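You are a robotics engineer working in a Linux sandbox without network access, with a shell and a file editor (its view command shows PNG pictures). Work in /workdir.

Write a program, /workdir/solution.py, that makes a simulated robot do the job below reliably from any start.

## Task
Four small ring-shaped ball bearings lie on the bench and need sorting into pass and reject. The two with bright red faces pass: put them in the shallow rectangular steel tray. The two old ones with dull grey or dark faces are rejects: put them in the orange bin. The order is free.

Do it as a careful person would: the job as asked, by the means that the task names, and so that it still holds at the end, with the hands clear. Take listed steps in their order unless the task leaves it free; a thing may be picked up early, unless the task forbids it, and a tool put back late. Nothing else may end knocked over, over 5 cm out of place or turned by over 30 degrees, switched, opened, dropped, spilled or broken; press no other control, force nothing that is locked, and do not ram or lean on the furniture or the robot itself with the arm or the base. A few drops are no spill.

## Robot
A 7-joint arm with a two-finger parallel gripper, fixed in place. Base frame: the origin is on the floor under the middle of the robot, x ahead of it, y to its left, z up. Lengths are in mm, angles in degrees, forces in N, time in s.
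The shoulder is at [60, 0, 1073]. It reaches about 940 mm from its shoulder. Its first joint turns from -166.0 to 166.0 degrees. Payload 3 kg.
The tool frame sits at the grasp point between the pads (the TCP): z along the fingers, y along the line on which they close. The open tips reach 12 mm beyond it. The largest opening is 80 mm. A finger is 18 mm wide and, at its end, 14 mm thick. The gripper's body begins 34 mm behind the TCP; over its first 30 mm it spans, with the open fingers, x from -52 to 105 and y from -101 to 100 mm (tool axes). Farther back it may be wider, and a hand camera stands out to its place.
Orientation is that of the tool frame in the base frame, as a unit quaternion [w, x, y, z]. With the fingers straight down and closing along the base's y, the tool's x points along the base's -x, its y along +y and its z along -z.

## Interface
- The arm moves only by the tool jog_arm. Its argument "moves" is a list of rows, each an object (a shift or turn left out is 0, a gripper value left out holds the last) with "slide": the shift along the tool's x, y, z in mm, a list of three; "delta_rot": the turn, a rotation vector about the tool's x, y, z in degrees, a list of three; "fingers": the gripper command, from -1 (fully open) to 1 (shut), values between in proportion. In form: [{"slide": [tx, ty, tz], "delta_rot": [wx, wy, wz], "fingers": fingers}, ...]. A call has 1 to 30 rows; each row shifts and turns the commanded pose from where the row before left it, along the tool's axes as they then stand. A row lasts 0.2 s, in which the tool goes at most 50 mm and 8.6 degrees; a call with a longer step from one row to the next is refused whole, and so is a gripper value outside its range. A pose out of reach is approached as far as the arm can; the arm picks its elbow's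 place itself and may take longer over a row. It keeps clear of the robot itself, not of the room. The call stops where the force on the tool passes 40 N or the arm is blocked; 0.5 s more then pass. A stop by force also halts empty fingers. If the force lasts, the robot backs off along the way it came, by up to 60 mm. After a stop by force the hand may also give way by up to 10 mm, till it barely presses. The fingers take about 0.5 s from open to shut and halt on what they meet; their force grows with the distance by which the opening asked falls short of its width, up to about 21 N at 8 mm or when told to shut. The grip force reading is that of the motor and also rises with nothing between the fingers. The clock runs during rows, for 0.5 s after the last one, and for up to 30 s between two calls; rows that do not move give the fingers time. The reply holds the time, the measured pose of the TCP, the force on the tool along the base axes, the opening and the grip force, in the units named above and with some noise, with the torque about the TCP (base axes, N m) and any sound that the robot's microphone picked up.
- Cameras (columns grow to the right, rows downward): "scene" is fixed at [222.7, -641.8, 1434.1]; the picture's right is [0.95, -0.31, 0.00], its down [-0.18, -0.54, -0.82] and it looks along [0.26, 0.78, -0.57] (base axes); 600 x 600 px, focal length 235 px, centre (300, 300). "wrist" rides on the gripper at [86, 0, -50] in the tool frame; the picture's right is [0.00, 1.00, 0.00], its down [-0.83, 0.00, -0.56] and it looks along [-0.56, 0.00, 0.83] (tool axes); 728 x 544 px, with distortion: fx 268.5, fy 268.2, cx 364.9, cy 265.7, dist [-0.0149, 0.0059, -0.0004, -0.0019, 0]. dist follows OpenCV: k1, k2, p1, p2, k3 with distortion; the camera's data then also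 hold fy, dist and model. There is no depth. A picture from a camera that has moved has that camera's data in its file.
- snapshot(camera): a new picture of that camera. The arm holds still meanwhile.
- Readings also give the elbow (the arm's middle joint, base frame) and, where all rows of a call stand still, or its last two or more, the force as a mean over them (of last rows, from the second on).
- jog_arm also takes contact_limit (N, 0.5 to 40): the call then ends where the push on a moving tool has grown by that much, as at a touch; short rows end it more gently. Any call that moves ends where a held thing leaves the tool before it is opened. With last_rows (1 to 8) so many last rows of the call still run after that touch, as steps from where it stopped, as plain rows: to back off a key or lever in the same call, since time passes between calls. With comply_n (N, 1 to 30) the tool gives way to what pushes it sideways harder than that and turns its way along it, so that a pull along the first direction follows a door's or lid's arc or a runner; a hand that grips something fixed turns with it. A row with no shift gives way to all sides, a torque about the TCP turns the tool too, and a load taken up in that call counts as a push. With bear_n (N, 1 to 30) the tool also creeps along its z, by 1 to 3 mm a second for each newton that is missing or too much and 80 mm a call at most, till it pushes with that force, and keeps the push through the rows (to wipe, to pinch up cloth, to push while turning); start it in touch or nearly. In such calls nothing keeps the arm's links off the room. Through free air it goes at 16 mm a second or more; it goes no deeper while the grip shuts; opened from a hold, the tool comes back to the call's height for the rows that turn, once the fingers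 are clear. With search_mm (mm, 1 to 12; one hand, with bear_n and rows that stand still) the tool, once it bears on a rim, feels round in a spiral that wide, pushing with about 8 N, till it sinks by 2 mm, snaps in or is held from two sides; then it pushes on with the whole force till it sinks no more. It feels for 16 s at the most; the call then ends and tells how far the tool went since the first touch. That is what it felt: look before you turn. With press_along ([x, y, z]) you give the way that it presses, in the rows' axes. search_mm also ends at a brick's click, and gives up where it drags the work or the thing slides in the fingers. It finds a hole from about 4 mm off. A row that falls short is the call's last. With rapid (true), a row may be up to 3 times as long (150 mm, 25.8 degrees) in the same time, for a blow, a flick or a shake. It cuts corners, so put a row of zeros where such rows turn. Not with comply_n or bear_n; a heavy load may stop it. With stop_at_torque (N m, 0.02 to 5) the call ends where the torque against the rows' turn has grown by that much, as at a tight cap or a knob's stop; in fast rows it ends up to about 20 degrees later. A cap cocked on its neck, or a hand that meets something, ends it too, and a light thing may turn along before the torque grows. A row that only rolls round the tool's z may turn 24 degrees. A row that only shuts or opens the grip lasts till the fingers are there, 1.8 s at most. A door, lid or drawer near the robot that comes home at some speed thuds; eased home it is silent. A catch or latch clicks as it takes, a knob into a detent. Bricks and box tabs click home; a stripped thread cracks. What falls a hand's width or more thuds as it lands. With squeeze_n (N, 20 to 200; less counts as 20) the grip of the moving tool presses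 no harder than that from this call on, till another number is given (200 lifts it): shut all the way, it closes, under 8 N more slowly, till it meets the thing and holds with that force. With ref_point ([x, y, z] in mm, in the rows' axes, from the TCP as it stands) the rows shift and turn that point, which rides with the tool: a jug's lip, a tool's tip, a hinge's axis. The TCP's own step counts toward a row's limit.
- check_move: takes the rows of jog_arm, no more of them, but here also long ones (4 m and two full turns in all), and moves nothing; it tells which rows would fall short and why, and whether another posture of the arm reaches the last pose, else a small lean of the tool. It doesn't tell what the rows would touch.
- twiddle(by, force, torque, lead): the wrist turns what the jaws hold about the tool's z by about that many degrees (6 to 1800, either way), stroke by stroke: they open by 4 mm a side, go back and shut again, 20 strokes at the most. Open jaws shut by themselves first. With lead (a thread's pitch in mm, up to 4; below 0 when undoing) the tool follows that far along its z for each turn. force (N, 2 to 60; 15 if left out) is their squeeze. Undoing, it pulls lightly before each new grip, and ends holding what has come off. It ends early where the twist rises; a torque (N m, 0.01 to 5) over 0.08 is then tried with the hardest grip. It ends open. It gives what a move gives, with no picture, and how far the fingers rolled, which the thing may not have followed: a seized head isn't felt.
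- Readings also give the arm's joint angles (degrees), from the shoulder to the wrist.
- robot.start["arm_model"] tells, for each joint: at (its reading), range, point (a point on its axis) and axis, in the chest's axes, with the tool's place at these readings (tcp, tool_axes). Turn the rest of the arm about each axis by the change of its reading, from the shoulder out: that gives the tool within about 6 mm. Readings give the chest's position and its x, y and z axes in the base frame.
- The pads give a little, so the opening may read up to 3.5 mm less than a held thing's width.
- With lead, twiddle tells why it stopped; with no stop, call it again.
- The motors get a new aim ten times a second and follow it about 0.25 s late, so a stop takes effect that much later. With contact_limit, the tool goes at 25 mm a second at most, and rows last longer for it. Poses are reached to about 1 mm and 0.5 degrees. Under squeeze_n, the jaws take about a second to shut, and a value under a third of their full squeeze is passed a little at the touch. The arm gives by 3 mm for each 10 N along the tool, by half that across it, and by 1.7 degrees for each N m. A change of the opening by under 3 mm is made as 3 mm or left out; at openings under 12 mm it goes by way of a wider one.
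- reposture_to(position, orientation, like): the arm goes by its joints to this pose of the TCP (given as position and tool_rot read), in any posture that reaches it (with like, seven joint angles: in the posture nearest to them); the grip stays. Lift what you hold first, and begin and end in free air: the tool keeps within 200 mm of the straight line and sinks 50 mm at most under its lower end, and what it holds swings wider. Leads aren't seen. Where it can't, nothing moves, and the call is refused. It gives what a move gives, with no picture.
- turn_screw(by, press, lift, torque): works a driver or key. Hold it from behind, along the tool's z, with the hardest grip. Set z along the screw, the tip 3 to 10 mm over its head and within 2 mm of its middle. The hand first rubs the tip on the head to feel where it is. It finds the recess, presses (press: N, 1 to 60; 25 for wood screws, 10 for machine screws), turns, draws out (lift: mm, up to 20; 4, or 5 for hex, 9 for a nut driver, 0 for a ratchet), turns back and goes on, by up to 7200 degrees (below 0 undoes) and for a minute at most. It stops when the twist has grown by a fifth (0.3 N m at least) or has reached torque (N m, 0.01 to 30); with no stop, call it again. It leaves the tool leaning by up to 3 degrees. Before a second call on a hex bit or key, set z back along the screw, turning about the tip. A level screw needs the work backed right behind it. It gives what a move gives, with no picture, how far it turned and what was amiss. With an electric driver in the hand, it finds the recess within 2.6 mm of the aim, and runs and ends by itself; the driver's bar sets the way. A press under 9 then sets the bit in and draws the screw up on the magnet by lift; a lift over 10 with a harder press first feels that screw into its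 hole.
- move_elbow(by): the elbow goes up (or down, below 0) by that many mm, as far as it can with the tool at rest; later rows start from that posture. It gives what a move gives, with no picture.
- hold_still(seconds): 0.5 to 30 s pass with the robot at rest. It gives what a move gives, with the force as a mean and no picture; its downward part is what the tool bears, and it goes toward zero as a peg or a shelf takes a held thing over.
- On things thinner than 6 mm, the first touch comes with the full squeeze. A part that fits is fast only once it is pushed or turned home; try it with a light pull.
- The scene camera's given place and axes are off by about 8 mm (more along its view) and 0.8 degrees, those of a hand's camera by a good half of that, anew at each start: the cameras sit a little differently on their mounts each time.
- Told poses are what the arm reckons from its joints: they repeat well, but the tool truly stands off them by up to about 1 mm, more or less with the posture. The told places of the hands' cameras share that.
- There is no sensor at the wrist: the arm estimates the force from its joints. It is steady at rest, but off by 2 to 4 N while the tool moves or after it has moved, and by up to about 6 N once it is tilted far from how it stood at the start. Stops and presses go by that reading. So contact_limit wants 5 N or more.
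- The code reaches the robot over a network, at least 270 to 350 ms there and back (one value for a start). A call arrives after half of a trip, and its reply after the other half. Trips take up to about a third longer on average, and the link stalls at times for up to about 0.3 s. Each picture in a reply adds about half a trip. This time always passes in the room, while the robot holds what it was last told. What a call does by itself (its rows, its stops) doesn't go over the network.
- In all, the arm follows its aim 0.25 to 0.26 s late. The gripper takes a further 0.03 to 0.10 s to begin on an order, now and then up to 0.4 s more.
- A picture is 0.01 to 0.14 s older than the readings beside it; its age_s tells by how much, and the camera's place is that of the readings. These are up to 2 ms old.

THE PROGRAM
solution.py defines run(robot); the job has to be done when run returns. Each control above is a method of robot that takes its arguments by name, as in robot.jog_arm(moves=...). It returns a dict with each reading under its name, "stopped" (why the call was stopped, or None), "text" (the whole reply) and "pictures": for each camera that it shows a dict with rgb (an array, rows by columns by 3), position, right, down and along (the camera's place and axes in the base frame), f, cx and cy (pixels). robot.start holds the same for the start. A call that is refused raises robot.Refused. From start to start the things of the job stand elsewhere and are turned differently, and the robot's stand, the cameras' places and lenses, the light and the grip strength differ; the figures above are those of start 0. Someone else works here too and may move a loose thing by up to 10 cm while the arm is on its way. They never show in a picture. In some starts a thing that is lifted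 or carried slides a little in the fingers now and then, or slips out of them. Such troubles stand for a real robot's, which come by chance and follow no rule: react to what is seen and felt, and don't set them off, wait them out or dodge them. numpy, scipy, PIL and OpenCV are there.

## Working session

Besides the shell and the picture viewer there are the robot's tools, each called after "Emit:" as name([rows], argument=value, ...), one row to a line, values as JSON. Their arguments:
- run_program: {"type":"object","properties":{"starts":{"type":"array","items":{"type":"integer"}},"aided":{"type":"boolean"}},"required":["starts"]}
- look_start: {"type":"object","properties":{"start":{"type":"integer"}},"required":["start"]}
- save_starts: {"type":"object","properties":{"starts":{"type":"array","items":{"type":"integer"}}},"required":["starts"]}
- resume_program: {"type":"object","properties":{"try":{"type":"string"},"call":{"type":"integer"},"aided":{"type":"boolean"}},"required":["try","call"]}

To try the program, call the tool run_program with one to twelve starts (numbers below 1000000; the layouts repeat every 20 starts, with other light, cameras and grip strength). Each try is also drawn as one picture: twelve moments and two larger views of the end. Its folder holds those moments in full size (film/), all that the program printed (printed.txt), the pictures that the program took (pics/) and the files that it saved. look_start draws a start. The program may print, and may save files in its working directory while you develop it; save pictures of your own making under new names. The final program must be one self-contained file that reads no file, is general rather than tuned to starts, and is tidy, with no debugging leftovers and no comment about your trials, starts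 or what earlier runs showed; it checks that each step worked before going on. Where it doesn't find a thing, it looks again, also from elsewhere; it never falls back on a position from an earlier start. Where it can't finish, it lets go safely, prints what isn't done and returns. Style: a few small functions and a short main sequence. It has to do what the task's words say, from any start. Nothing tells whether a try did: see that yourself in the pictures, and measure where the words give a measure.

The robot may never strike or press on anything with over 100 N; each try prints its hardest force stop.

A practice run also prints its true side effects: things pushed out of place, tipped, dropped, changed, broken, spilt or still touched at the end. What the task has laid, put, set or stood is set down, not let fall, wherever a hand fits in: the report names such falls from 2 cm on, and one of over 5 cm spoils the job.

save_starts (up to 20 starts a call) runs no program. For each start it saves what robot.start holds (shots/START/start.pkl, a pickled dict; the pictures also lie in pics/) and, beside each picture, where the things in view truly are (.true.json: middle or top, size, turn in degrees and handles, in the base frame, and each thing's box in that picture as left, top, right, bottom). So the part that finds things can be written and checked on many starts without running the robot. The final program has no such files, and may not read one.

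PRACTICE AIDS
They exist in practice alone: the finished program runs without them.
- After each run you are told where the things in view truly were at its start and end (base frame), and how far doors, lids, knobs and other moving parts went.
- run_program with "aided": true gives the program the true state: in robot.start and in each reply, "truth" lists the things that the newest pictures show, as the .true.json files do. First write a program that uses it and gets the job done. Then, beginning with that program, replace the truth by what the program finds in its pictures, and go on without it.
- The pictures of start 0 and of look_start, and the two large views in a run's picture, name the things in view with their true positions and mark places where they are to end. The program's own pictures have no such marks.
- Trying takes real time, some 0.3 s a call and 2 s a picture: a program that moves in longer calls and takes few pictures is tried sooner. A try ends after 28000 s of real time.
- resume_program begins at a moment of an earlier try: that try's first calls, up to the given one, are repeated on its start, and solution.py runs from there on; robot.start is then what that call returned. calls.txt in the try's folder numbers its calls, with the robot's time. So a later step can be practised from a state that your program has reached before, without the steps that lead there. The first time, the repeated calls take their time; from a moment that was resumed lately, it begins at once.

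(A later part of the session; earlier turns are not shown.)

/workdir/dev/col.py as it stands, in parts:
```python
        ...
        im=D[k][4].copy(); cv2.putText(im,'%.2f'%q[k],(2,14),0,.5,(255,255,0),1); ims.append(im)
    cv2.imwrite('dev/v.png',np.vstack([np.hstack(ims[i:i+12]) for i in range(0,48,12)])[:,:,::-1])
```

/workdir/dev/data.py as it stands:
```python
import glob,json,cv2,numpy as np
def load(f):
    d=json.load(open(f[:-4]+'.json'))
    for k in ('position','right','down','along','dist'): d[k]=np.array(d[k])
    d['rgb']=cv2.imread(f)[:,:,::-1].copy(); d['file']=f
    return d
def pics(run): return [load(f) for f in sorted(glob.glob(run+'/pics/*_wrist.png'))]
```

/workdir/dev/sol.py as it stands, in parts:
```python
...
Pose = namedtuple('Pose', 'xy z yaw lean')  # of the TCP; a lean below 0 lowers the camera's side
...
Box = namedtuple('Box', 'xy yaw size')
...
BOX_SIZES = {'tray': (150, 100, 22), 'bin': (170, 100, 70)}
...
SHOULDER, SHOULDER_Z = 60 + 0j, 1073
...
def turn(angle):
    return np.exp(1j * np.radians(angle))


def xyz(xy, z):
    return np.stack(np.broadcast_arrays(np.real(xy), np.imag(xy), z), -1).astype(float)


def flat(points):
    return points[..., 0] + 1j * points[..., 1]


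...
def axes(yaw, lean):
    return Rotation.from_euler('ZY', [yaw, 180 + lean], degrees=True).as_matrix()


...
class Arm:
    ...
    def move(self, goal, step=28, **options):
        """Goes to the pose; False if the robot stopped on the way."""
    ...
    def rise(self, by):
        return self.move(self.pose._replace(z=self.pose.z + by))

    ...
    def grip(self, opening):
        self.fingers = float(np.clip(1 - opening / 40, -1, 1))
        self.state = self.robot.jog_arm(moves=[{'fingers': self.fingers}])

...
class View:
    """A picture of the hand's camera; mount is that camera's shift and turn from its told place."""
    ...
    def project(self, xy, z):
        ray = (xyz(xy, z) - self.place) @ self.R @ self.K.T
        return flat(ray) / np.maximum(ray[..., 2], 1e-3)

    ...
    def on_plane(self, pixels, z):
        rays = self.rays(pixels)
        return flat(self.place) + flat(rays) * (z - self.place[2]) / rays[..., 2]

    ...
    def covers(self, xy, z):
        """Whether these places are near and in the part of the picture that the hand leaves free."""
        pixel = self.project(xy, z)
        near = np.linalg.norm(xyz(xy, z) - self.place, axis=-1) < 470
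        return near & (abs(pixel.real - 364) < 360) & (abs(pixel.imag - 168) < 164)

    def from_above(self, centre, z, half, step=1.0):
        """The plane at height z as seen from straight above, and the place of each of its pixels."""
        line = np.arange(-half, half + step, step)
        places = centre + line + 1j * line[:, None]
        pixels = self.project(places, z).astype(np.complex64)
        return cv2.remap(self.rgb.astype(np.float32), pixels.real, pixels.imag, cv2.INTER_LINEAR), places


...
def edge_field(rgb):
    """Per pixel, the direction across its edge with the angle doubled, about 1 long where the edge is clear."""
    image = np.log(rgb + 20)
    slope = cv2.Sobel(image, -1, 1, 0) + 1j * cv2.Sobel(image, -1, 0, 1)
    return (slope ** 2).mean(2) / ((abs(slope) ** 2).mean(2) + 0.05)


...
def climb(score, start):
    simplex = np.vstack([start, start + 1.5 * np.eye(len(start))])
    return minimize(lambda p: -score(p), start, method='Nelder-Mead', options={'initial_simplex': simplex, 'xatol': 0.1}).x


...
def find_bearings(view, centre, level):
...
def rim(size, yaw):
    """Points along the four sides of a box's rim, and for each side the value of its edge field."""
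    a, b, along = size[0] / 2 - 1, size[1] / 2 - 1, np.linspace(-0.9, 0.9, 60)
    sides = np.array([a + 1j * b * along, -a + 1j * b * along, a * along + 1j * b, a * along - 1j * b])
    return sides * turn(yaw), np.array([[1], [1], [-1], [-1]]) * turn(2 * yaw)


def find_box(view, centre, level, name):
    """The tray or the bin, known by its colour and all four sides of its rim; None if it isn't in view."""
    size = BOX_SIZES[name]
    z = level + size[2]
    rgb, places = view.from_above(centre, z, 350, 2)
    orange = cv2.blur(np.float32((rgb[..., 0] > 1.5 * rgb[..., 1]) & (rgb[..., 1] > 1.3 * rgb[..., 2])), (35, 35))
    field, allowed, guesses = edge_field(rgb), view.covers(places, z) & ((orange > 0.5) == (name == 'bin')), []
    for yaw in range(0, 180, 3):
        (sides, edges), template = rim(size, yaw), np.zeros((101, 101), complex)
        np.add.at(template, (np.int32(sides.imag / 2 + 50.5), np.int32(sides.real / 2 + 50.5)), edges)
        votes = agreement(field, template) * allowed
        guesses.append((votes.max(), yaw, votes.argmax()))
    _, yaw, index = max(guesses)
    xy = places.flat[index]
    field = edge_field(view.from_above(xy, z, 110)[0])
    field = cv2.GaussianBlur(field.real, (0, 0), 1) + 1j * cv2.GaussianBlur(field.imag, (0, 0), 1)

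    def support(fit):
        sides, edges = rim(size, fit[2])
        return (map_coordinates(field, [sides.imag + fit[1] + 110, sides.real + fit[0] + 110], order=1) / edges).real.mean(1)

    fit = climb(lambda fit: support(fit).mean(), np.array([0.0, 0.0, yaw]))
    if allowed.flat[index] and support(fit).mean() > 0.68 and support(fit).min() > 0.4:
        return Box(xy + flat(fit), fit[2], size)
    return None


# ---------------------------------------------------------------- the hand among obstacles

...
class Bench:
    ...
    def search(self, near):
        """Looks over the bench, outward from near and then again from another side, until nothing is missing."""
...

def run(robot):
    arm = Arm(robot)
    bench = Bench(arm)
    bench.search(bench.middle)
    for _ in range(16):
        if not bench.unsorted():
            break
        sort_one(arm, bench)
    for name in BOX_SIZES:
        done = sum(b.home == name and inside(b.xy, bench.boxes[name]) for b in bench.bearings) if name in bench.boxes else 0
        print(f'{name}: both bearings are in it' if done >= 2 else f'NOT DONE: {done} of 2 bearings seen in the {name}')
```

```bash
cd /workdir && d=$(ls -d runs/*_start34 | tail -1); e=$(ls -d runs/*_start28 | tail -1); paste $d/out.txt <(awk '{print $7,$8}' $e/out.txt) | sort -k7 > /tmp/o.txt; awk '{print substr($7,1,6)}' /tmp/o.txt | sort | uniq -c; grep ok /tmp/o.txt | head -40
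```

```text
      6 4:houl
      8 4:t's
     12 5:houl
    124 ok
1420 30 0 (-250+0j) 0j (250-150j) 4:t's body142.0	ok 
1420 60 45 (-200-100j) 50j (250-150j) 4:t's body67.0	ok 
1420 90 0 (-250+0j) 0j (250-150j) 4:t's body97.0	ok 
1270 30 0 (-200-100j) 50j (200+200j) ok	ok 
1270 30 0 (-200-100j) 50j (250-150j) ok	ok 
1270 30 0 (-250-50j) (-0-100j) (250+0j) ok	ok 
1270 30 0 (-250-50j) 0j (250+0j) ok	ok 
1270 30 0 (-250-50j) 50j (200+200j) ok	ok 
1270 30 135 (-200-100j) 0j (250+0j) ok	ok 
1270 30 135 (-250+0j) 50j (250-150j) ok	ok 
1270 30 45 (-200-100j) 0j (250+0j) ok	ok 
1270 30 45 (-200-100j) 0j (250-150j) ok	ok 
1270 30 45 (-200-100j) 50j (250+0j) ok	ok 
1270 30 45 (-250-50j) (-0-100j) (250+0j) ok	ok 
1270 30 45 (-250-50j) 50j (250-150j) ok	ok 
1270 30 90 (-250+0j) 0j (200+200j) ok	ok 
1270 30 90 (-250-50j) 50j (250-150j) ok	ok 
1270 60 0 (-250-50j) (-0-100j) (200+200j) ok	ok 
1270 60 135 (-250+0j) (-0-100j) (200+200j) ok	ok 
1270 60 135 (-250+0j) (-0-100j) (250+0j) ok	ok 
1270 60 45 (-200-100j) 50j (250-150j) ok	ok 
1270 60 45 (-200-100j) 50j (250-150j) ok	ok 
1270 60 45 (-250+0j) 50j (250-150j) ok	ok 
1270 60 45 (-250+0j) 50j (250-150j) ok	ok 
1270 60 90 (-200-100j) 0j (250-150j) ok	ok 
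1270 60 90 (-250-50j) 50j (250-150j) ok	ok 
1270 90 0 (-250+0j) 0j (250+0j) ok	ok 
1270 90 0 (-250+0j) 50j (250+0j) ok	ok 
1270 90 0 (-250-50j) 50j (250+0j) ok	ok 
1270 90 135 (-200-100j) (-0-100j) (250+0j) ok	ok 
1270 90 45 (-250+0j) (-0-100j) (200+200j) ok	ok 
1270 90 45 (-250+0j) 0j (250-150j) ok	ok 
1270 90 45 (-250+0j) 50j (200+200j) ok	ok 
1270 90 45 (-250-50j) 0j (200+200j) ok	ok 
1270 90 90 (-250-50j) 0j (250-150j) ok	ok 
1350 30 0 (-250+0j) 0j (250-150j) ok	ok 
1350 30 135 (-200-100j) (-0-100j) (250+0j) ok	ok 
1350 30 135 (-250-50j) (-0-200j) (250-150j) ok	ok 
1350 30 135 (-250-50j) 0j (250+0j) ok	ok 
1350 30 45 (-200-100j) 0j (250-150j) ok	ok 
```

```bash
cd /workdir && python - <<'E'
import collections
rows=[l.split() for l in open('/tmp/o.txt')]
for k in range(6):
    c=collections.defaultdict(lambda:[0,0])
    for r in rows: c[r[k]][0]+= r[6]=='ok' and r[7]=='ok'; c[r[k]][1]+=1
    print({a:'%d/%d'%tuple(b) for a,b in c.items()})
import sys; sys.path.insert(0,'dev')
from data import *
from sol import *
P=pics('runs/013_start30'); mount=np.array([0.5,4,-4.2,-0.5,-0.1,0.3]); level=879.9
box=Box(-19+838j,123,BOX_SIZES['tray']); ims=[]
for i,p in enumerate(P):
    v=View(p,mount)
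    if v.covers(np.array([box.xy]),902)[0]:
        rgb=v.from_above(box.xy,902,110)[0]
        field=edge_field(rgb); field = cv2.GaussianBlur(field.real, (0, 0), 1) + 1j * cv2.GaussianBlur(field.imag, (0, 0), 1)
        def support(fit):
            sides, edges = rim(box.size, fit[2])
            return (map_coordinates(field, [sides.imag + fit[1] + 110, sides.real + fit[0] + 110], order=1) / edges).real.mean(1)
        fit = climb(lambda fit: support(fit).mean(), np.array([0.0, 0.0, 123]))
        print(i,fit.round(1),support(fit).round(2))
        im=np.uint8(rgb).copy(); cv2.putText(im,str(i),(3,18),0,.6,(255,0,0),2); ims.append(im)
ims=ims[:18]; ims+=[ims[0]*0]*(-len(ims)%6)
cv2.imwrite('dev/v.png',np.vstack([np.hstack(ims[i:i+6]) for i in range(0,len(ims),6)])[:,:,::-1])
E
```

```text
{'1270': '32/50', '1420': '39/47', '1350': '53/53'}
{'90': '51/62', '60': '38/48', '30': '35/40'}
{'0': '22/34', '45': '36/43', '90': '33/36', '135': '33/37'}
{'(-200-100j)': '44/56', '(-250-50j)': '48/55', '(-250+0j)': '32/39'}
{'(-0-200j)': '34/44', '50j': '29/35', '0j': '33/35', '(-0-100j)': '28/36'}
{'(250+0j)': '42/51', '(250-150j)': '43/59', '(200+200j)': '39/40'}
9 [  1.7  -1.5 123.7] [0.84 0.86 0.3  0.68]
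10 [  1.9  -1.9 123.5] [0.87 0.9  0.33 0.62]
15 [  2.1  -2.3 123.2] [0.82 0.88 0.07 0.74]
16 [  1.5  -2.4 123.1] [0.81 0.9  0.08 0.78]
23 [  1.3  -1.2 123.7] [0.58 0.25 0.   0.82]
24 [  1.3  -1.5 123.6] [0.85 0.26 0.   0.8 ]
29 [  0.5  -1.2 122.8] [0.77 0.82 0.16 0.76]
30 [ -0.8  -2.9 123.8] [0.81 0.8  0.54 0.55]
41 [  2.9  -1.2 123.3] [0.71 0.89 0.15 0.32]
42 [  2.9  -1.5 123.4] [0.07 0.88 0.14 0.07]
47 [  2.6  -1.4 123.3] [0.82 0.82 0.78 0.79]
48 [  3.1  -1.7 123.9] [0.83 0.81 0.65 0.74]
```

View /workdir/dev/v.png

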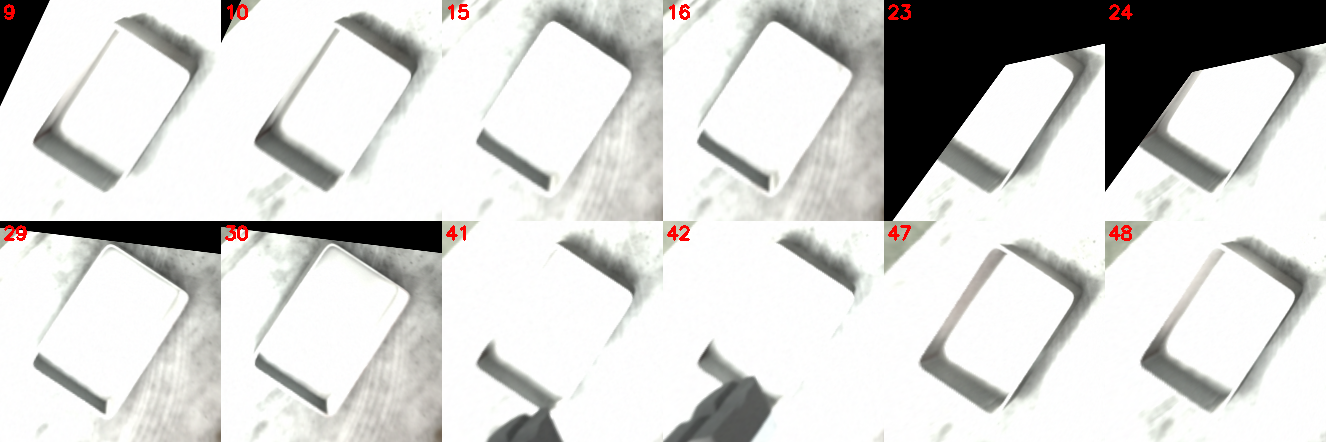

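```bash
cd /workdir && python - <<'E'
import json; d=json.load(open('shots/30/pics/000_scene.true.json')); print(type(d), str(d)[:400])
E
cat > dev/bx.py <<'E'
import sys,re,os,pickle,json; sys.path.insert(0,'dev')
from data import *
import sol
from sol import *
from multiprocessing import Pool
cv2.setNumThreads(1)
def truth(run):
    s=int(run.split('start')[1])%20; T={}
    for k in range(s,120,20):
        for f in glob.glob(f'shots/{k}/pics/*.true.json'):
            if k!=int(run.split('start')[1]): continue
            d=json.load(open(f)); d=d['things'] if isinstance(d,dict) else d
            for t in d:
                n={'steel parts tray':'tray','orange parts bin':'bin'}.get(t['name'])
                if n: T[n]=Box(complex(*t['centre'][:2]),t['yaw'],BOX_SIZES[n])
    return T
def work(run):
    out=[]
    l=[l for l in open(run+'/log.txt') if '__init__' in l][0]
    m=re.search(r'->\s+([\d.]+) \[([^\]]*)\]',l); level=float(m[1]); mount=np.array(m[2].split(),float)
    T=truth(run)
    for i,p in list(enumerate(pics(run)))[3::2]:
        v=View(p,mount)
        for n,t in T.items():
            b=sol.find_box(v,v.on_plane(364+170j,level),level,n)
            vis=v.covers(rim(t.size,t.yaw)[0]+t.xy,level+t.size[2]).mean()
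            out.append((run,i,n,vis,None if b is None else (abs(b.xy-t.xy),abs((b.yaw-t.yaw+90)%180-90))))
    return out
if __name__=='__main__':
    runs=[r for r in sorted(glob.glob('runs/0*')) if os.path.exists(r+'/log.txt') and r>='runs/009' and r not in ('runs/013_start28','runs/013_start34')]
    with Pool(2) as P: D=sum(P.map(work,runs,1),[])
    pickle.dump(D,open('dev/bx.pkl','wb'))
    for n in BOX_SIZES:
        E=[d for d in D if d[2]==n]; V=[d for d in E if d[3]>0.99]
        print(n,len(E),'visible',len(V),'found',sum(d[4] is not None and d[4][0]<8 for d in V),'wrong',[(d[0][5:],d[1],np.round(d[4]).tolist()) for d in E if d[4] and (d[4][0]>=8 or d[4][1]>4)])
        print(' missed',[(d[0][5:],d[1]) for d in V if d[4] is None])
E
time OMP_NUM_THREADS=1 python dev/bx.py
```

```text
<class 'dict'> {'time_s': 0.0, 'things': [{'name': 'red-sealed bearing', 'centre': [291.0, 632.0, 886.0], 'size': [40.0, 40.0, 13.0], 'yaw': -12.0, 'tilt': 0, 'foot_top_z': [880.0, 893.0], 'box': [303, 403, 320, 422]}, {'name': 'steel parts tray', 'centre': [-19.0, 838.0, 891.0], 'size': [150.0, 100.0, 22.0], 'yaw': 123.0, 'tilt': 0, 'foot_top_z': [880.0, 902.0], 'box': [387, 324, 451, 362]}, {'name': 'red-seale
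tray 308 visible 53 found 49 wrong [('011_start21', 35, [34.0, 2.0]), ('013_start30', 51, [801.0, 12.0])]
 missed [('011_start25', 15), ('011_start25', 41), ('011_start25', 57), ('013_start30', 29)]
bin 308 visible 55 found 54 wrong []
 missed [('013_start33', 19)]
real	2m51.564s
user	5m11.891s
sys	0m0.610s
```

```bash
cd /workdir && cat > dev/bx2.py <<'E'
from bx import *
def show(cases):
    ims=[]
    for run,i in cases:
        run='runs/'+run
        l=[l for l in open(run+'/log.txt') if '__init__' in l][0]
        m=re.search(r'->\s+([\d.]+) \[([^\]]*)\]',l); level=float(m[1]); mount=np.array(m[2].split(),float)
        v=View(load(sorted(glob.glob(run+'/pics/*_wrist.png'))[i]),mount); im=v.rgb.copy()
        b=sol.find_box(v,v.on_plane(364+170j,level),level,'tray')
        if b:
            for q in v.project(rim(b.size,b.yaw)[0].ravel()[::3]+b.xy,level+22): cv2.circle(im,(int(q.real),int(q.imag)),1,(0,255,0),-1)
        ims.append(cv2.resize(im[:400],(510,280),interpolation=cv2.INTER_AREA))
    ims+=[ims[0]*0]*(-len(ims)%3)
    cv2.imwrite('dev/v.png',np.vstack([np.hstack(ims[i:i+3]) for i in range(0,len(ims),3)])[:,:,::-1])
if __name__=='__main__': show([(a.split(':')[0],int(a.split(':')[1])) for a in sys.argv[1:]])
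E
python dev/bx2.py 011_start21:35 013_start30:51 011_start25:15 011_start25:41 011_start25:57 013_start30:47
```

```text
(no output)
```

View /workdir/dev/v.png

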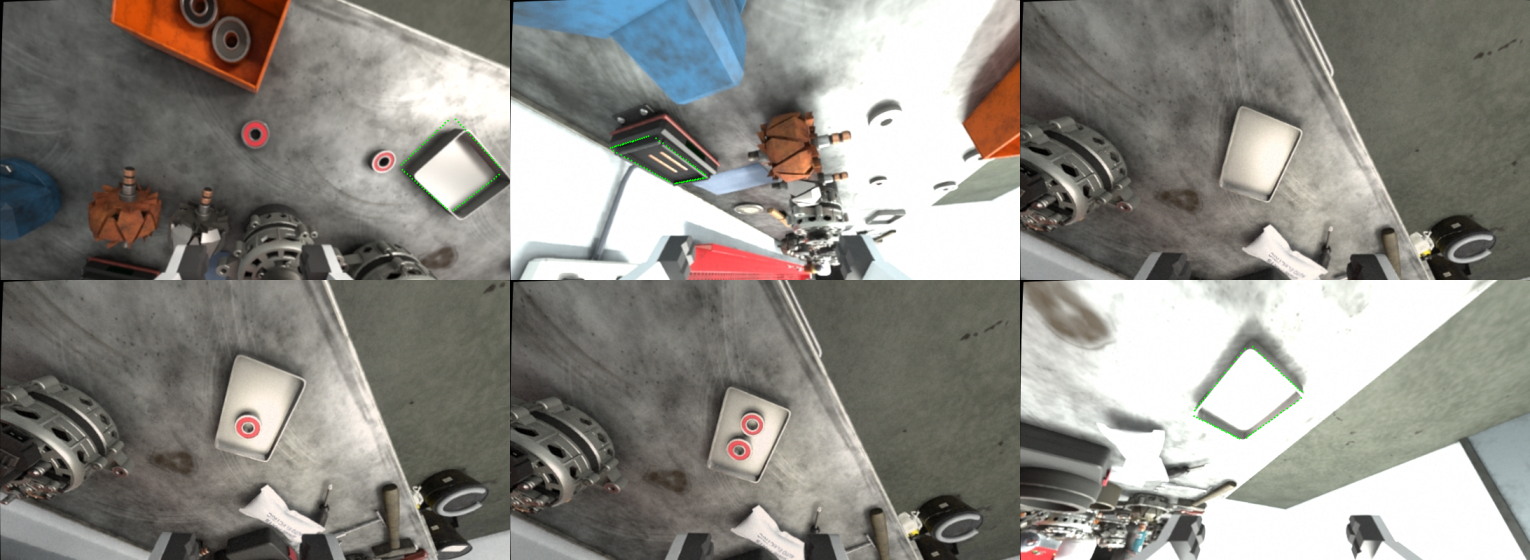

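```bash
cd /workdir && tail -4 runs/013_start30/log.txt | cut -c1-170; grep -c X22 runs/013_start30/log.txt; sed -e 's/    if allowed.flat\[index\] and support/    print(np.round(xy), yaw, round(max(guesses)[0]\/240,2), fit.round(1), support(fit).round(2))\n    if allowed.flat[index] and support/' dev/sol.py > /tmp/sol.py && cd /workdir && python - <<'E'
import sys; sys.path.insert(0,'/tmp'); import sol; sys.path.insert(0,'dev')
from bx2 import *
show([(a.split(':')[0],int(a.split(':')[1])) for a in '011_start21:35 013_start30:51 011_start25:15 011_start25:41 011_start25:57 013_start30:47'.split()])
E
```

```text
234 p60 inspect (-200,800) 70 ->   X70(368,345,131) X22(776,740,135)
247 p62 inspect (750,400) 70 ->   X70(368,345,131) X22(776,740,135)
254 p64 inspect (500,100) 70 ->   X70(368,345,131) X22(776,740,135)
261 p66 inspect (800,300) 70 ->   X70(368,345,131) X22(776,740,135)
10
(95+755j) 117 0.81 [ -1.2   0.8 115.7] [0.64 0.66 0.72 0.88]
(775+739j) 135 0.81 [  1.4   0.  134.5] [0.78 0.76 0.78 0.75]
(550+616j) 33 0.84 [-1.1 -1.2 32.4] [0.27 0.87 0.91 0.92]
(550+617j) 33 0.86 [-0.5 -1.2 32.5] [0.39 0.82 0.92 0.91]
(550+615j) 33 0.8 [-0.4 -0.  32.4] [0.21 0.85 0.91 0.92]
(-18+837j) 123 0.91 [  1.3  -0.6 123.3] [0.82 0.82 0.78 0.8 ]
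```

```bash
cd /workdir && cat > dev/b30.py <<'E'
from bx import *
run='runs/013_start30'; mount=np.array([0.5,4,-4.2,-0.5,-0.1,0.3]); level=879.9
T=[291+632j,477+485j,99+578j,214+466j]; ims=[]; n=0
for i,p in list(enumerate(pics(run)))[3:]:
    if i>6 and i%2==0: continue
    v=View(p,mount); F=find_bearings(v,v.on_plane(364+170j,level),level)
    for b in F:
        if min(abs(b.xy-t) for t in T)>8: print('false',i,b)
    for k,t in enumerate(T):
        if v.covers(t+26*turn(np.arange(0,360,60)),level+13).all():
            f=[b for b in F if abs(b.xy-t)<8]; n+=1
            if not f or (f[0].home=='tray')!=(k<2):
                im=np.uint8(v.from_above(t,level+13.5,40,0.5)[0]).copy(); cv2.putText(im,'%d %d %s'%(i,k,f[0].home if f else ''),(3,18),0,.6,(255,0,0),2); ims.append(im)
print(n,len(ims))
ims+=[ims[0]*0]*(-len(ims)%8)
cv2.imwrite('dev/v.png',np.vstack([np.hstack(ims[i:i+8]) for i in range(0,len(ims),8)])[:,:,::-1])
E
python dev/b30.py
python - <<'E'
import pickle,numpy as np
S=[(round(float((pickle.load(open(f'/workdir/shots/{s}/start.pkl','rb'))['pictures']['wrist']['rgb'][:330].min(2)>245).mean()),2),s) for s in range(120)]
print(sorted(S)[::-1][:14])
E
```

```text
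36 9
[(0.18, 30), (0.04, 91), (0.04, 31), (0.04, 4), (0.03, 119), (0.03, 117), (0.03, 102), (0.03, 86), (0.03, 58), (0.02, 75), (0.02, 56), (0.02, 48), (0.02, 44), (0.02, 36)]
```

View /workdir/dev/v.png

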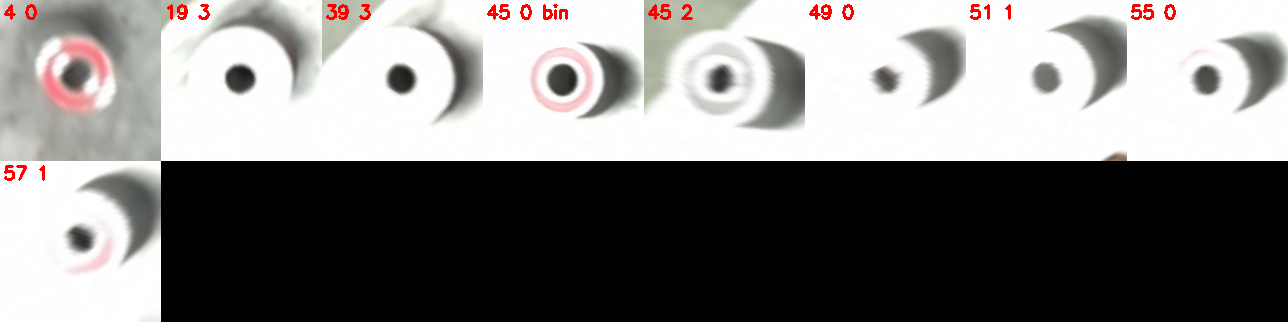

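```bash
cd /workdir && cat > dev/bx3.py <<'E'
from bx import *
import re as _re
src=open('dev/sol.py').read()
a=src.index('def find_box'); b=src.index('# ---------------------------------------------------------------- the hand among')
f=src[a:b]; f=f[:f.index('    if allowed.flat[index] and')]+'    return Box(xy + flat(fit), fit[2], size), np.sort(support(fit)), allowed.flat[index]\n'
exec(f,sol.__dict__)
def ef(rgb):
    image = np.log((rgb + 20) / (310 - rgb))
    slope = cv2.Sobel(image, -1, 1, 0) + 1j * cv2.Sobel(image, -1, 0, 1)
    return (slope ** 2).mean(2) / ((abs(slope) ** 2).mean(2) + 0.1)
old=sol.edge_field
def work(run):
    out=[]
    l=[l for l in open(run+'/log.txt') if '__init__' in l][0]
    m=re.search(r'->\s+([\d.]+) \[([^\]]*)\]',l); level=float(m[1]); mount=np.array(m[2].split(),float)
    t=truth(run)['tray']
    for i,p in list(enumerate(pics(run)))[3::2]:
        v=View(p,mount)
        for k,e in enumerate((old,ef)):
            sol.edge_field=e
            b,s,ok=sol.find_box(v,v.on_plane(364+170j,level),level,'tray')
            vis=v.covers(rim(t.size,t.yaw)[0]+t.xy,level+t.size[2]).mean()
            own=v.covers(rim(b.size,b.yaw)[0]+b.xy,level+t.size[2]).mean()
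            d=xyz(b.xy,level+22)-v.place
            out.append(dict(run=run[5:],i=i,k=k,vis=vis,own=own,err=abs(b.xy-t.xy),dyaw=abs((b.yaw-t.yaw+90)%180-90),s=s,ok=ok,r=abs(b.xy-SHOULDER),slant=np.degrees(np.arctan2(np.hypot(*d[:2]),-d[2])),dist=np.linalg.norm(d)))
    return out
if __name__=='__main__':
    runs=[r for r in sorted(glob.glob('runs/0*')) if os.path.exists(r+'/log.txt') and r>='runs/009' and r not in ('runs/013_start28','runs/013_start34')]
    with Pool(2) as P: D=sum(P.map(work,runs,1),[])
    pickle.dump(D,open('dev/bx3.pkl','wb'))
E
OMP_NUM_THREADS=1 python dev/bx3.py; python - <<'E'
import pickle,sys,numpy as np; sys.path.insert(0,'/workdir/dev')
D=pickle.load(open('/workdir/dev/col.pkl','rb')); c=np.array([d[3] for d in D]); o=c[c[:,0]-c[:,1]<42]
print('old R',np.percentile(o[:,0],[50,90,99,100]))
D=pickle.load(open('/workdir/dev/bx3.pkl','rb'))
for k in (0,1):
    E=[d for d in D if d['k']==k and d['ok']]
    G=[d for d in E if d['err']<8 and d['dyaw']<4]; B=[d for d in E if not(d['err']<8 and d['dyaw']<4)]
    f=lambda d:(d['run'],d['i'],'e%.0f'%d['err'],d['s'].round(2).tolist(),'r%.0f sl%.0f own%.2f'%(d['r'],d['slant'],d['own']))
    print(k,len(G),len(B),'visible not best',sum(d['vis']>.99 for d in B))
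    for d in sorted([d for d in G if d['own']>.9],key=lambda d:d['s'][1:].mean())[:5]: print('  good',*f(d))
    for d in sorted([d for d in B if d['r']<930],key=lambda d:-d['s'][1:].mean())[:9]: print('  bad',*f(d))
E
```

```text
old R [ 67.75390625 103.         166.86962891 221.0625    ]
0 99 209 visible not best 0
  good 013_start30 29 e1 [0.15, 0.76, 0.77, 0.83] r841 sl27 own1.00
  good 011_start23 35 e0 [0.69, 0.74, 0.77, 0.89] r760 sl38 own0.97
  good 013_start30 47 e3 [0.78, 0.8, 0.82, 0.82] r840 sl45 own1.00
  good 013_start30 15 e3 [0.07, 0.74, 0.83, 0.88] r839 sl34 own0.92
  good 011_start23 31 e1 [0.74, 0.74, 0.85, 0.9] r760 sl23 own1.00
  bad 009_start6 41 e21 [-0.31, 0.68, 0.81, 0.89] r747 sl53 own0.45
  bad 013_start30 33 e1052 [-0.2, 0.47, 0.93, 0.94] r753 sl25 own1.00
  bad 011_start22 49 e773 [-0.02, 0.47, 0.9, 0.94] r447 sl32 own1.00
  bad 011_start21 35 e34 [0.64, 0.66, 0.72, 0.88] r757 sl49 own0.57
  bad 013_start33 47 e657 [0.01, 0.7, 0.71, 0.74] r552 sl5 own1.00
  bad 013_start29 17 e37 [0.41, 0.62, 0.72, 0.81] r658 sl51 own0.40
  bad 011_start21 9 e776 [-0.06, 0.46, 0.82, 0.86] r389 sl35 own0.75
  bad 013_start27 31 e35 [0.54, 0.65, 0.71, 0.77] r786 sl50 own0.55
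  bad 013_start29 11 e749 [0.31, 0.42, 0.84, 0.86] r928 sl49 own0.48
1 99 209 visible not best 0
  good 011_start23 35 e0 [0.73, 0.77, 0.79, 0.89] r760 sl38 own0.97
  good 013_start30 29 e1 [0.36, 0.78, 0.82, 0.88] r840 sl27 own1.00
  good 013_start27 21 e3 [0.76, 0.81, 0.85, 0.87] r804 sl40 own1.00
  good 011_start23 31 e1 [0.76, 0.8, 0.86, 0.9] r760 sl23 own1.00
  good 011_start23 29 e0 [0.77, 0.79, 0.88, 0.9] r760 sl37 own0.97
  bad 013_start30 33 e1052 [-0.19, 0.73, 0.94, 0.96] r754 sl25 own1.00
  bad 009_start6 41 e22 [-0.28, 0.68, 0.82, 0.89] r747 sl53 own0.46
  bad 013_start29 17 e39 [0.47, 0.75, 0.76, 0.86] r657 sl51 own0.41
  bad 011_start21 35 e35 [0.67, 0.73, 0.74, 0.88] r756 sl49 own0.57
  bad 011_start22 49 e773 [-0.02, 0.46, 0.92, 0.94] r447 sl32 own1.00
  bad 013_start30 35 e1025 [0.0, 0.55, 0.79, 0.92] r764 sl26 own0.68
  bad 013_start30 19 e868 [-0.08, 0.64, 0.74, 0.86] r395 sl35 own0.75
  bad 011_start25 9 e39 [0.31, 0.73, 0.73, 0.76] r772 sl50 own0.55
  bad 011_start20 19 e35 [0.68, 0.71, 0.73, 0.75] r776 sl46 own0.69
```

```bash
cd /workdir && python - <<'E'
import pickle,sys,numpy as np
D=pickle.load(open('/workdir/dev/bx3.pkl','rb'))
for k in (0,1):
    E=[d for d in D if d['k']==k and d['ok'] and d['slant']<44 and d['r']<920]
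    G=[d for d in E if d['err']<8 and d['dyaw']<4]; B=[d for d in E if not(d['err']<8 and d['dyaw']<4)]
    f=lambda d:(d['run'],d['i'],'e%.0f'%d['err'],d['s'].round(2).tolist(),'m%.2f r%.0f sl%.0f own%.2f'%(d['s'].mean(),d['r'],d['slant'],d['own']))
    print(k,len(G),len(B))
    for d in sorted([d for d in G if d['own']>.8],key=lambda d:d['s'].mean())[:6]: print('  good',*f(d))
    for d in sorted(B,key=lambda d:-d['s'].mean())[:5]: print('  bad',*f(d))
E
```

```text
0 72 123
  good 013_start30 29 e1 [0.15, 0.76, 0.77, 0.83] m0.63 r841 sl27 own1.00
  good 013_start30 15 e3 [0.07, 0.74, 0.83, 0.88] m0.63 r839 sl34 own0.92
  good 011_start25 57 e2 [0.21, 0.85, 0.91, 0.92] m0.72 r786 sl27 own1.00
  good 011_start25 15 e2 [0.27, 0.87, 0.91, 0.92] m0.74 r786 sl27 own1.00
  good 011_start25 41 e2 [0.39, 0.82, 0.91, 0.92] m0.76 r786 sl25 own1.00
  good 011_start25 55 e2 [0.41, 0.82, 0.91, 0.93] m0.77 r786 sl26 own1.00
  bad 011_start21 29 e28 [0.27, 0.57, 0.73, 0.76] m0.58 r760 sl36 own0.58
  bad 011_start22 49 e773 [-0.02, 0.47, 0.9, 0.94] m0.57 r447 sl32 own1.00
  bad 011_start25 23 e23 [0.3, 0.53, 0.71, 0.74] m0.57 r769 sl44 own0.57
  bad 013_start27 35 e667 [0.17, 0.56, 0.57, 0.9] m0.55 r557 sl5 own1.00
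  bad 013_start33 47 e657 [0.01, 0.7, 0.71, 0.74] m0.54 r552 sl5 own1.00
1 72 126
  good 013_start30 15 e3 [0.11, 0.87, 0.88, 0.92] m0.70 r839 sl34 own0.91
  good 013_start30 29 e1 [0.36, 0.78, 0.82, 0.88] m0.71 r840 sl27 own1.00
  good 011_start25 57 e2 [0.27, 0.86, 0.92, 0.93] m0.75 r786 sl27 own1.00
  good 011_start25 15 e2 [0.34, 0.87, 0.93, 0.93] m0.77 r786 sl27 own1.00
  good 011_start25 41 e2 [0.52, 0.81, 0.91, 0.94] m0.79 r787 sl25 own1.00
  good 011_start23 35 e0 [0.73, 0.77, 0.79, 0.89] m0.80 r760 sl38 own0.97
  bad 011_start21 29 e29 [0.32, 0.58, 0.78, 0.82] m0.62 r760 sl36 own0.58
  bad 013_start30 33 e1052 [-0.19, 0.73, 0.94, 0.96] m0.61 r754 sl25 own1.00
  bad 011_start25 23 e25 [0.46, 0.52, 0.69, 0.72] m0.60 r766 sl43 own0.58
  bad 011_start22 49 e773 [-0.02, 0.46, 0.92, 0.94] m0.58 r447 sl32 own1.00
  bad 013_start30 35 e1025 [0.0, 0.55, 0.79, 0.92] m0.57 r764 sl26 own0.68
```

```bash
cd /workdir && python - <<'E'
import pickle,sys,numpy as np
D=pickle.load(open('/workdir/dev/bx3.pkl','rb'))
E=[d for d in D if d['k']==1 and d['ok'] and d['r']<920]
G=[d for d in E if d['err']<8 and d['dyaw']<4]; B=[d for d in E if not(d['err']<8 and d['dyaw']<4)]
print([(round(d['dist']),round(d['slant']),round(float(d['own']),2),round(float(d['s'].mean()),2)) for d in G if d['dist']<200])
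print([(round(d['err']),round(float(d['own']),2),round(float(d['s'].mean()),2)) for d in B if d['s'].mean()>.56])
print(sorted((round(float(d['s'].mean()),2),round(float(d['own']),2),round(d['err'])) for d in G if d['own']>.75)[:8], max(d['err'] for d in G if d['own']>.75))
D=pickle.load(open('/workdir/dev/bx.pkl','rb'))
print('bin vis when found',np.round(sorted(d[3] for d in D if d[2]=='bin' and d[4])[:40],2))
E
```

```text
[(162, 38, 0.97, 0.86), (163, 38, 0.97, 0.87), (171, 39, 1.0, 0.84), (163, 37, 0.97, 0.84), (162, 38, 0.97, 0.8)]
[(30, 1.0, 0.69), (35, 0.69, 0.72), (30, 0.5, 0.68), (29, 0.58, 0.62), (35, 0.57, 0.76), (773, 1.0, 0.58), (39, 0.55, 0.63), (25, 0.58, 0.6), (35, 0.55, 0.68), (39, 0.41, 0.71), (1052, 1.0, 0.61), (1025, 0.68, 0.57), (32, 0.52, 0.6)]
[(0.63, 0.84, 2), (0.7, 0.91, 3), (0.71, 1.0, 1), (0.73, 0.77, 8), (0.75, 1.0, 2), (0.77, 1.0, 2), (0.79, 1.0, 2), (0.8, 0.97, 0)] 7.553141521762899
bin vis when found [0.46 0.47 0.5  0.57 0.74 0.74 0.75 0.79 0.79 0.8  0.86 0.88 0.88 0.9
 0.92 0.92 0.94 0.94 0.95 0.96 0.98 0.98 0.99 1.   1.   1.   1.   1.
 1.   1.   1.   1.   1.   1.   1.   1.   1.   1.   1.   1.  ]
```

```bash
cd /workdir && grep -h -B3 "left the tool" runs/011_start21/log.txt runs/011_start25/log.txt | grep -v "grip\|--" | cut -c1-130; python - <<'E'
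s=open('/workdir/dev/sol.py').read()
s=s[:s.index('def run(robot):')]+'''
def run(robot):
    arm = Arm(robot)
    arm.move(Pose(100+511j, 1050, 85, 0))
    for lean, gap in ((-30, 2), (-30, 3), (-30, 4), (-30, 5), (-30, 6), (-30, 7), (0, 5), (0, 7), (0, 9)):
        arm.move(Pose(arm.pose.xy, 1000, 85, 0))
        t = [t for t in robot.snapshot(camera='wrist')['truth'] if t['size'][0] == 40 and 'red' in t['name']][0]
        xy = complex(*t['centre'][:2])
        tips = np.abs(axes(0, lean)[2]) @ [9, 0, 12]
        pose = Pose(xy - flat(axes(85, lean) @ [0, 0, 5]), 880 + tips + gap, 85, lean)
        arm.grip(54); arm.move(pose._replace(z=950)); arm.move(pose, 5, contact_limit=9); z = arm.pose.z
        arm.grip(0); w = arm.state['width']
        ok = arm.rise(15) and arm.move(pose._replace(xy=pose.xy + 80 - 80j, z=pose.z + 15)) and arm.move(pose._replace(z=pose.z + 15))
        t = [t for t in robot.snapshot(camera='wrist')['truth'] if t['size'][0] == 40 and 'red' in t['name']][0]
        print(lean, gap, round(z - 880 - tips, 1), w, arm.state['width'], arm.state['finger_force'], ok, 'rise', t['centre'][2] - 886.5, 'tilt', t['tilt'])
        if ok: arm.move(pose, 2, contact_limit=6)
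        arm.grip(54); arm.rise(50)
'''
open('/workdir/solution.py','w').write(s)
E
```

```text
68 p17 feel_down P(183,501,892.0 tw30 l0 r516) -> 0.6 P(183,501,892.6 tw30 l-0 r516)[-2.2, 1.5, 1.3]
71 p17 pick  b50(184,500) -> True 
75 p17 move P(339,400,1062.5 tw0 l-20 r488) -> False P(274,452,1032.5 tw14 l-11 r500) stopped in row 5: the held thing left the to
254 p43 feel_down P(185,694,892.8 tw0 l-5 r705) -> 0.5 P(186,694,893.3 tw0 l-5 r706)[0.0, 0.0, 1.7]
257 p43 pick  t40(184,695) -> True 
258 p43 move P(185,694,944.5 tw0 l-5 r705) -> False P(185,694,944.7 tw-0 l-5 r705) stopped in row 2: the held thing left the tool;
103 p25 feel_down P(538,331,893.1 tw0 l0 r582) -> -0.3 P(538,331,892.8 tw-0 l-0 r582)[0.1, -0.6, 3.4]
105 p25 pick  b50(537,331) -> True 
107 p25 move P(538,331,999.3 tw-0 l-0 r582) -> False P(538,331,983.4 tw-0 l0 r582) stopped in row 4: the held thing left the tool;
```

Emit:
run_program(starts=[29], aided=true)

```text
start 29: the program crashed; ended at 6 s after 3 calls; force stops 0; side effects: none; picture: runs/026_start29/film.png
truly, at the start (base frame, mm): red-sealed bearing middle [100.0, 511.0, 886.0], turned -30.0 degrees; steel parts tray middle [11.0, 690.0, 891.0], turned 116.0 degrees; red-sealed bearing middle [307.0, 561.0, 886.0], turned 84.0 degrees; old bearing middle [76.0, 576.0, 887.0], turned -129.0 degrees; orange parts bin middle [503.0, 270.0, 915.0], turned -106.0 degrees; old bearing middle [228.0, 371.0, 887.0], turned -85.0 degrees
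truly, at the end (base frame, mm): red-sealed bearing middle [100.0, 511.0, 886.0], turned -30.0 degrees; steel parts tray middle [11.0, 690.0, 891.0], turned 116.0 degrees; red-sealed bearing middle [307.0, 561.0, 886.0], turned 84.0 degrees; old bearing middle [76.0, 576.0, 887.0], turned -129.0 degrees; orange parts bin middle [503.0, 270.0, 915.0], turned -106.0 degrees; old bearing middle [228.0, 371.0, 887.0], turned -85.0 degrees; fitted regulator middle [241.0, 807.0, 1022.0], turned -45.0 degrees; upper middle drawer middle [45.0, 720.0, 736.0], slid to 0.0 (shut 0.0, open 320.0); ribbed pulley middle [414.0, 668.0, 1017.0], turned -25.0 degrees; pulley-up alternator middle [414.0, 668.0, 956.0], turned -25.0 degrees; clean alternator middle [262.0, 827.0, 956.0], turned -45.0 degrees; bright rotor middle [511.0, 568.0, 929.0], turned -45.0 degrees; upper right drawer middle [416.0, 349.0, 736.0], slid to 0.0 (shut 0.0, open 320.0)
truly, parts that move: upper middle drawer slides from 0 (shut) to 320 (open) mm: 0 at the start, 0 to 0 on the way, 0 at the end; upper right drawer slides from 0 (shut) to 320 (open) mm: 0 at the start, 0 to 0 on the way, 0 at the end
Traceback (most recent call last):
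  File "solution.py", line 609, in run
    t = [t for t in robot.snapshot(camera='wrist')['truth'] if t['size'][0] == 40 and 'red' in t['name']][0]
                                                               ~^^^^^^^^
KeyError: 'size'
```

```bash
cd /workdir && sed -i "s/if t\['size'\]\[0\] == 40 and 'red' in t\['name'\]/if 'red-sealed' in t['name'] and t['size'][0] < 43/" solution.py && grep -c "red-sealed" solution.py
```

```text
2
```

Emit:
run_program(starts=[29], aided=true)

```text
start 29: the program ran to its end; ended at 192 s after 118 calls; force stops 0; side effects: none; picture: runs/027_start29/film.png
truly, at the start (base frame, mm): red-sealed bearing middle [100.0, 511.0, 886.0], turned -30.0 degrees; steel parts tray middle [11.0, 690.0, 891.0], turned 116.0 degrees; red-sealed bearing middle [307.0, 561.0, 886.0], turned 84.0 degrees; old bearing middle [76.0, 576.0, 887.0], turned -129.0 degrees; orange parts bin middle [503.0, 270.0, 915.0], turned -106.0 degrees; old bearing middle [228.0, 371.0, 887.0], turned -85.0 degrees
truly, at the end (base frame, mm): red-sealed bearing middle [179.0, 493.0, 886.0], turned -33.0 degrees; steel parts tray middle [11.0, 690.0, 891.0], turned 116.0 degrees; red-sealed bearing middle [307.0, 561.0, 886.0], turned 84.0 degrees; old bearing middle [76.0, 576.0, 887.0], turned -129.0 degrees; orange parts bin middle [503.0, 270.0, 915.0], turned -106.0 degrees; old bearing middle [228.0, 371.0, 887.0], turned -85.0 degrees; pulley-up alternator middle [414.0, 668.0, 956.0], turned -25.0 degrees; ribbed pulley middle [414.0, 668.0, 1017.0], turned -25.0 degrees; fitted regulator middle [241.0, 807.0, 1022.0], turned -45.0 degrees; upper middle drawer middle [45.0, 720.0, 736.0], slid to 0.0 (shut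 0.0, open 320.0); clean alternator middle [262.0, 827.0, 956.0], turned -45.0 degrees; bright rotor middle [511.0, 568.0, 929.0], turned -45.0 degrees; upper right drawer middle [416.0, 349.0, 736.0], slid to 0.0 (shut 0.0, open 320.0); rusty rotor middle [596.0, 483.0, 929.0], turned -45.0 degrees; lower middle drawer middle [45.0, 720.0, 592.0], slid to 0.0 (shut 0.0, open 320.0)
truly, parts that move: upper middle drawer slides from 0 (shut) to 320 (open) mm: 0 at the start, 0 to 0 on the way, 0 at the end; upper right drawer slides from 0 (shut) to 320 (open) mm: 0 at the start, 0 to 0 on the way, 0 at the end; lower middle drawer slides from 0 (shut) to 320 (open) mm: 0 at the start, 0 to 0 on the way, 0 at the end; lower right drawer slides from 0 (shut) to 320 (open) mm: 0 at the start, 0 to 0 on the way, 0 at the end
-30 2 1.3 0.0 0.0 31.8 True rise -0.5 tilt 0
-30 3 3.7 38.9 38.9 41.0 True rise 14.5 tilt 0
-30 4 4.1 38.7 38.7 40.7 True rise 15.5 tilt 0
-30 5 4.5 38.7 38.7 41.0 True rise 15.5 tilt 0
-30 6 5.4 38.5 38.5 41.2 True rise 15.5 tilt 0
-30 7 6.4 38.5 38.5 40.6 True rise 16.5 tilt 0
0 5 5.2 38.9 38.9 41.5 True rise 14.5 tilt 0
0 7 6.7 38.9 38.9 41.3 True rise 15.5 tilt 0
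0 9 9.2 38.3 38.3 40.6 True rise 15.5 tilt 1
```

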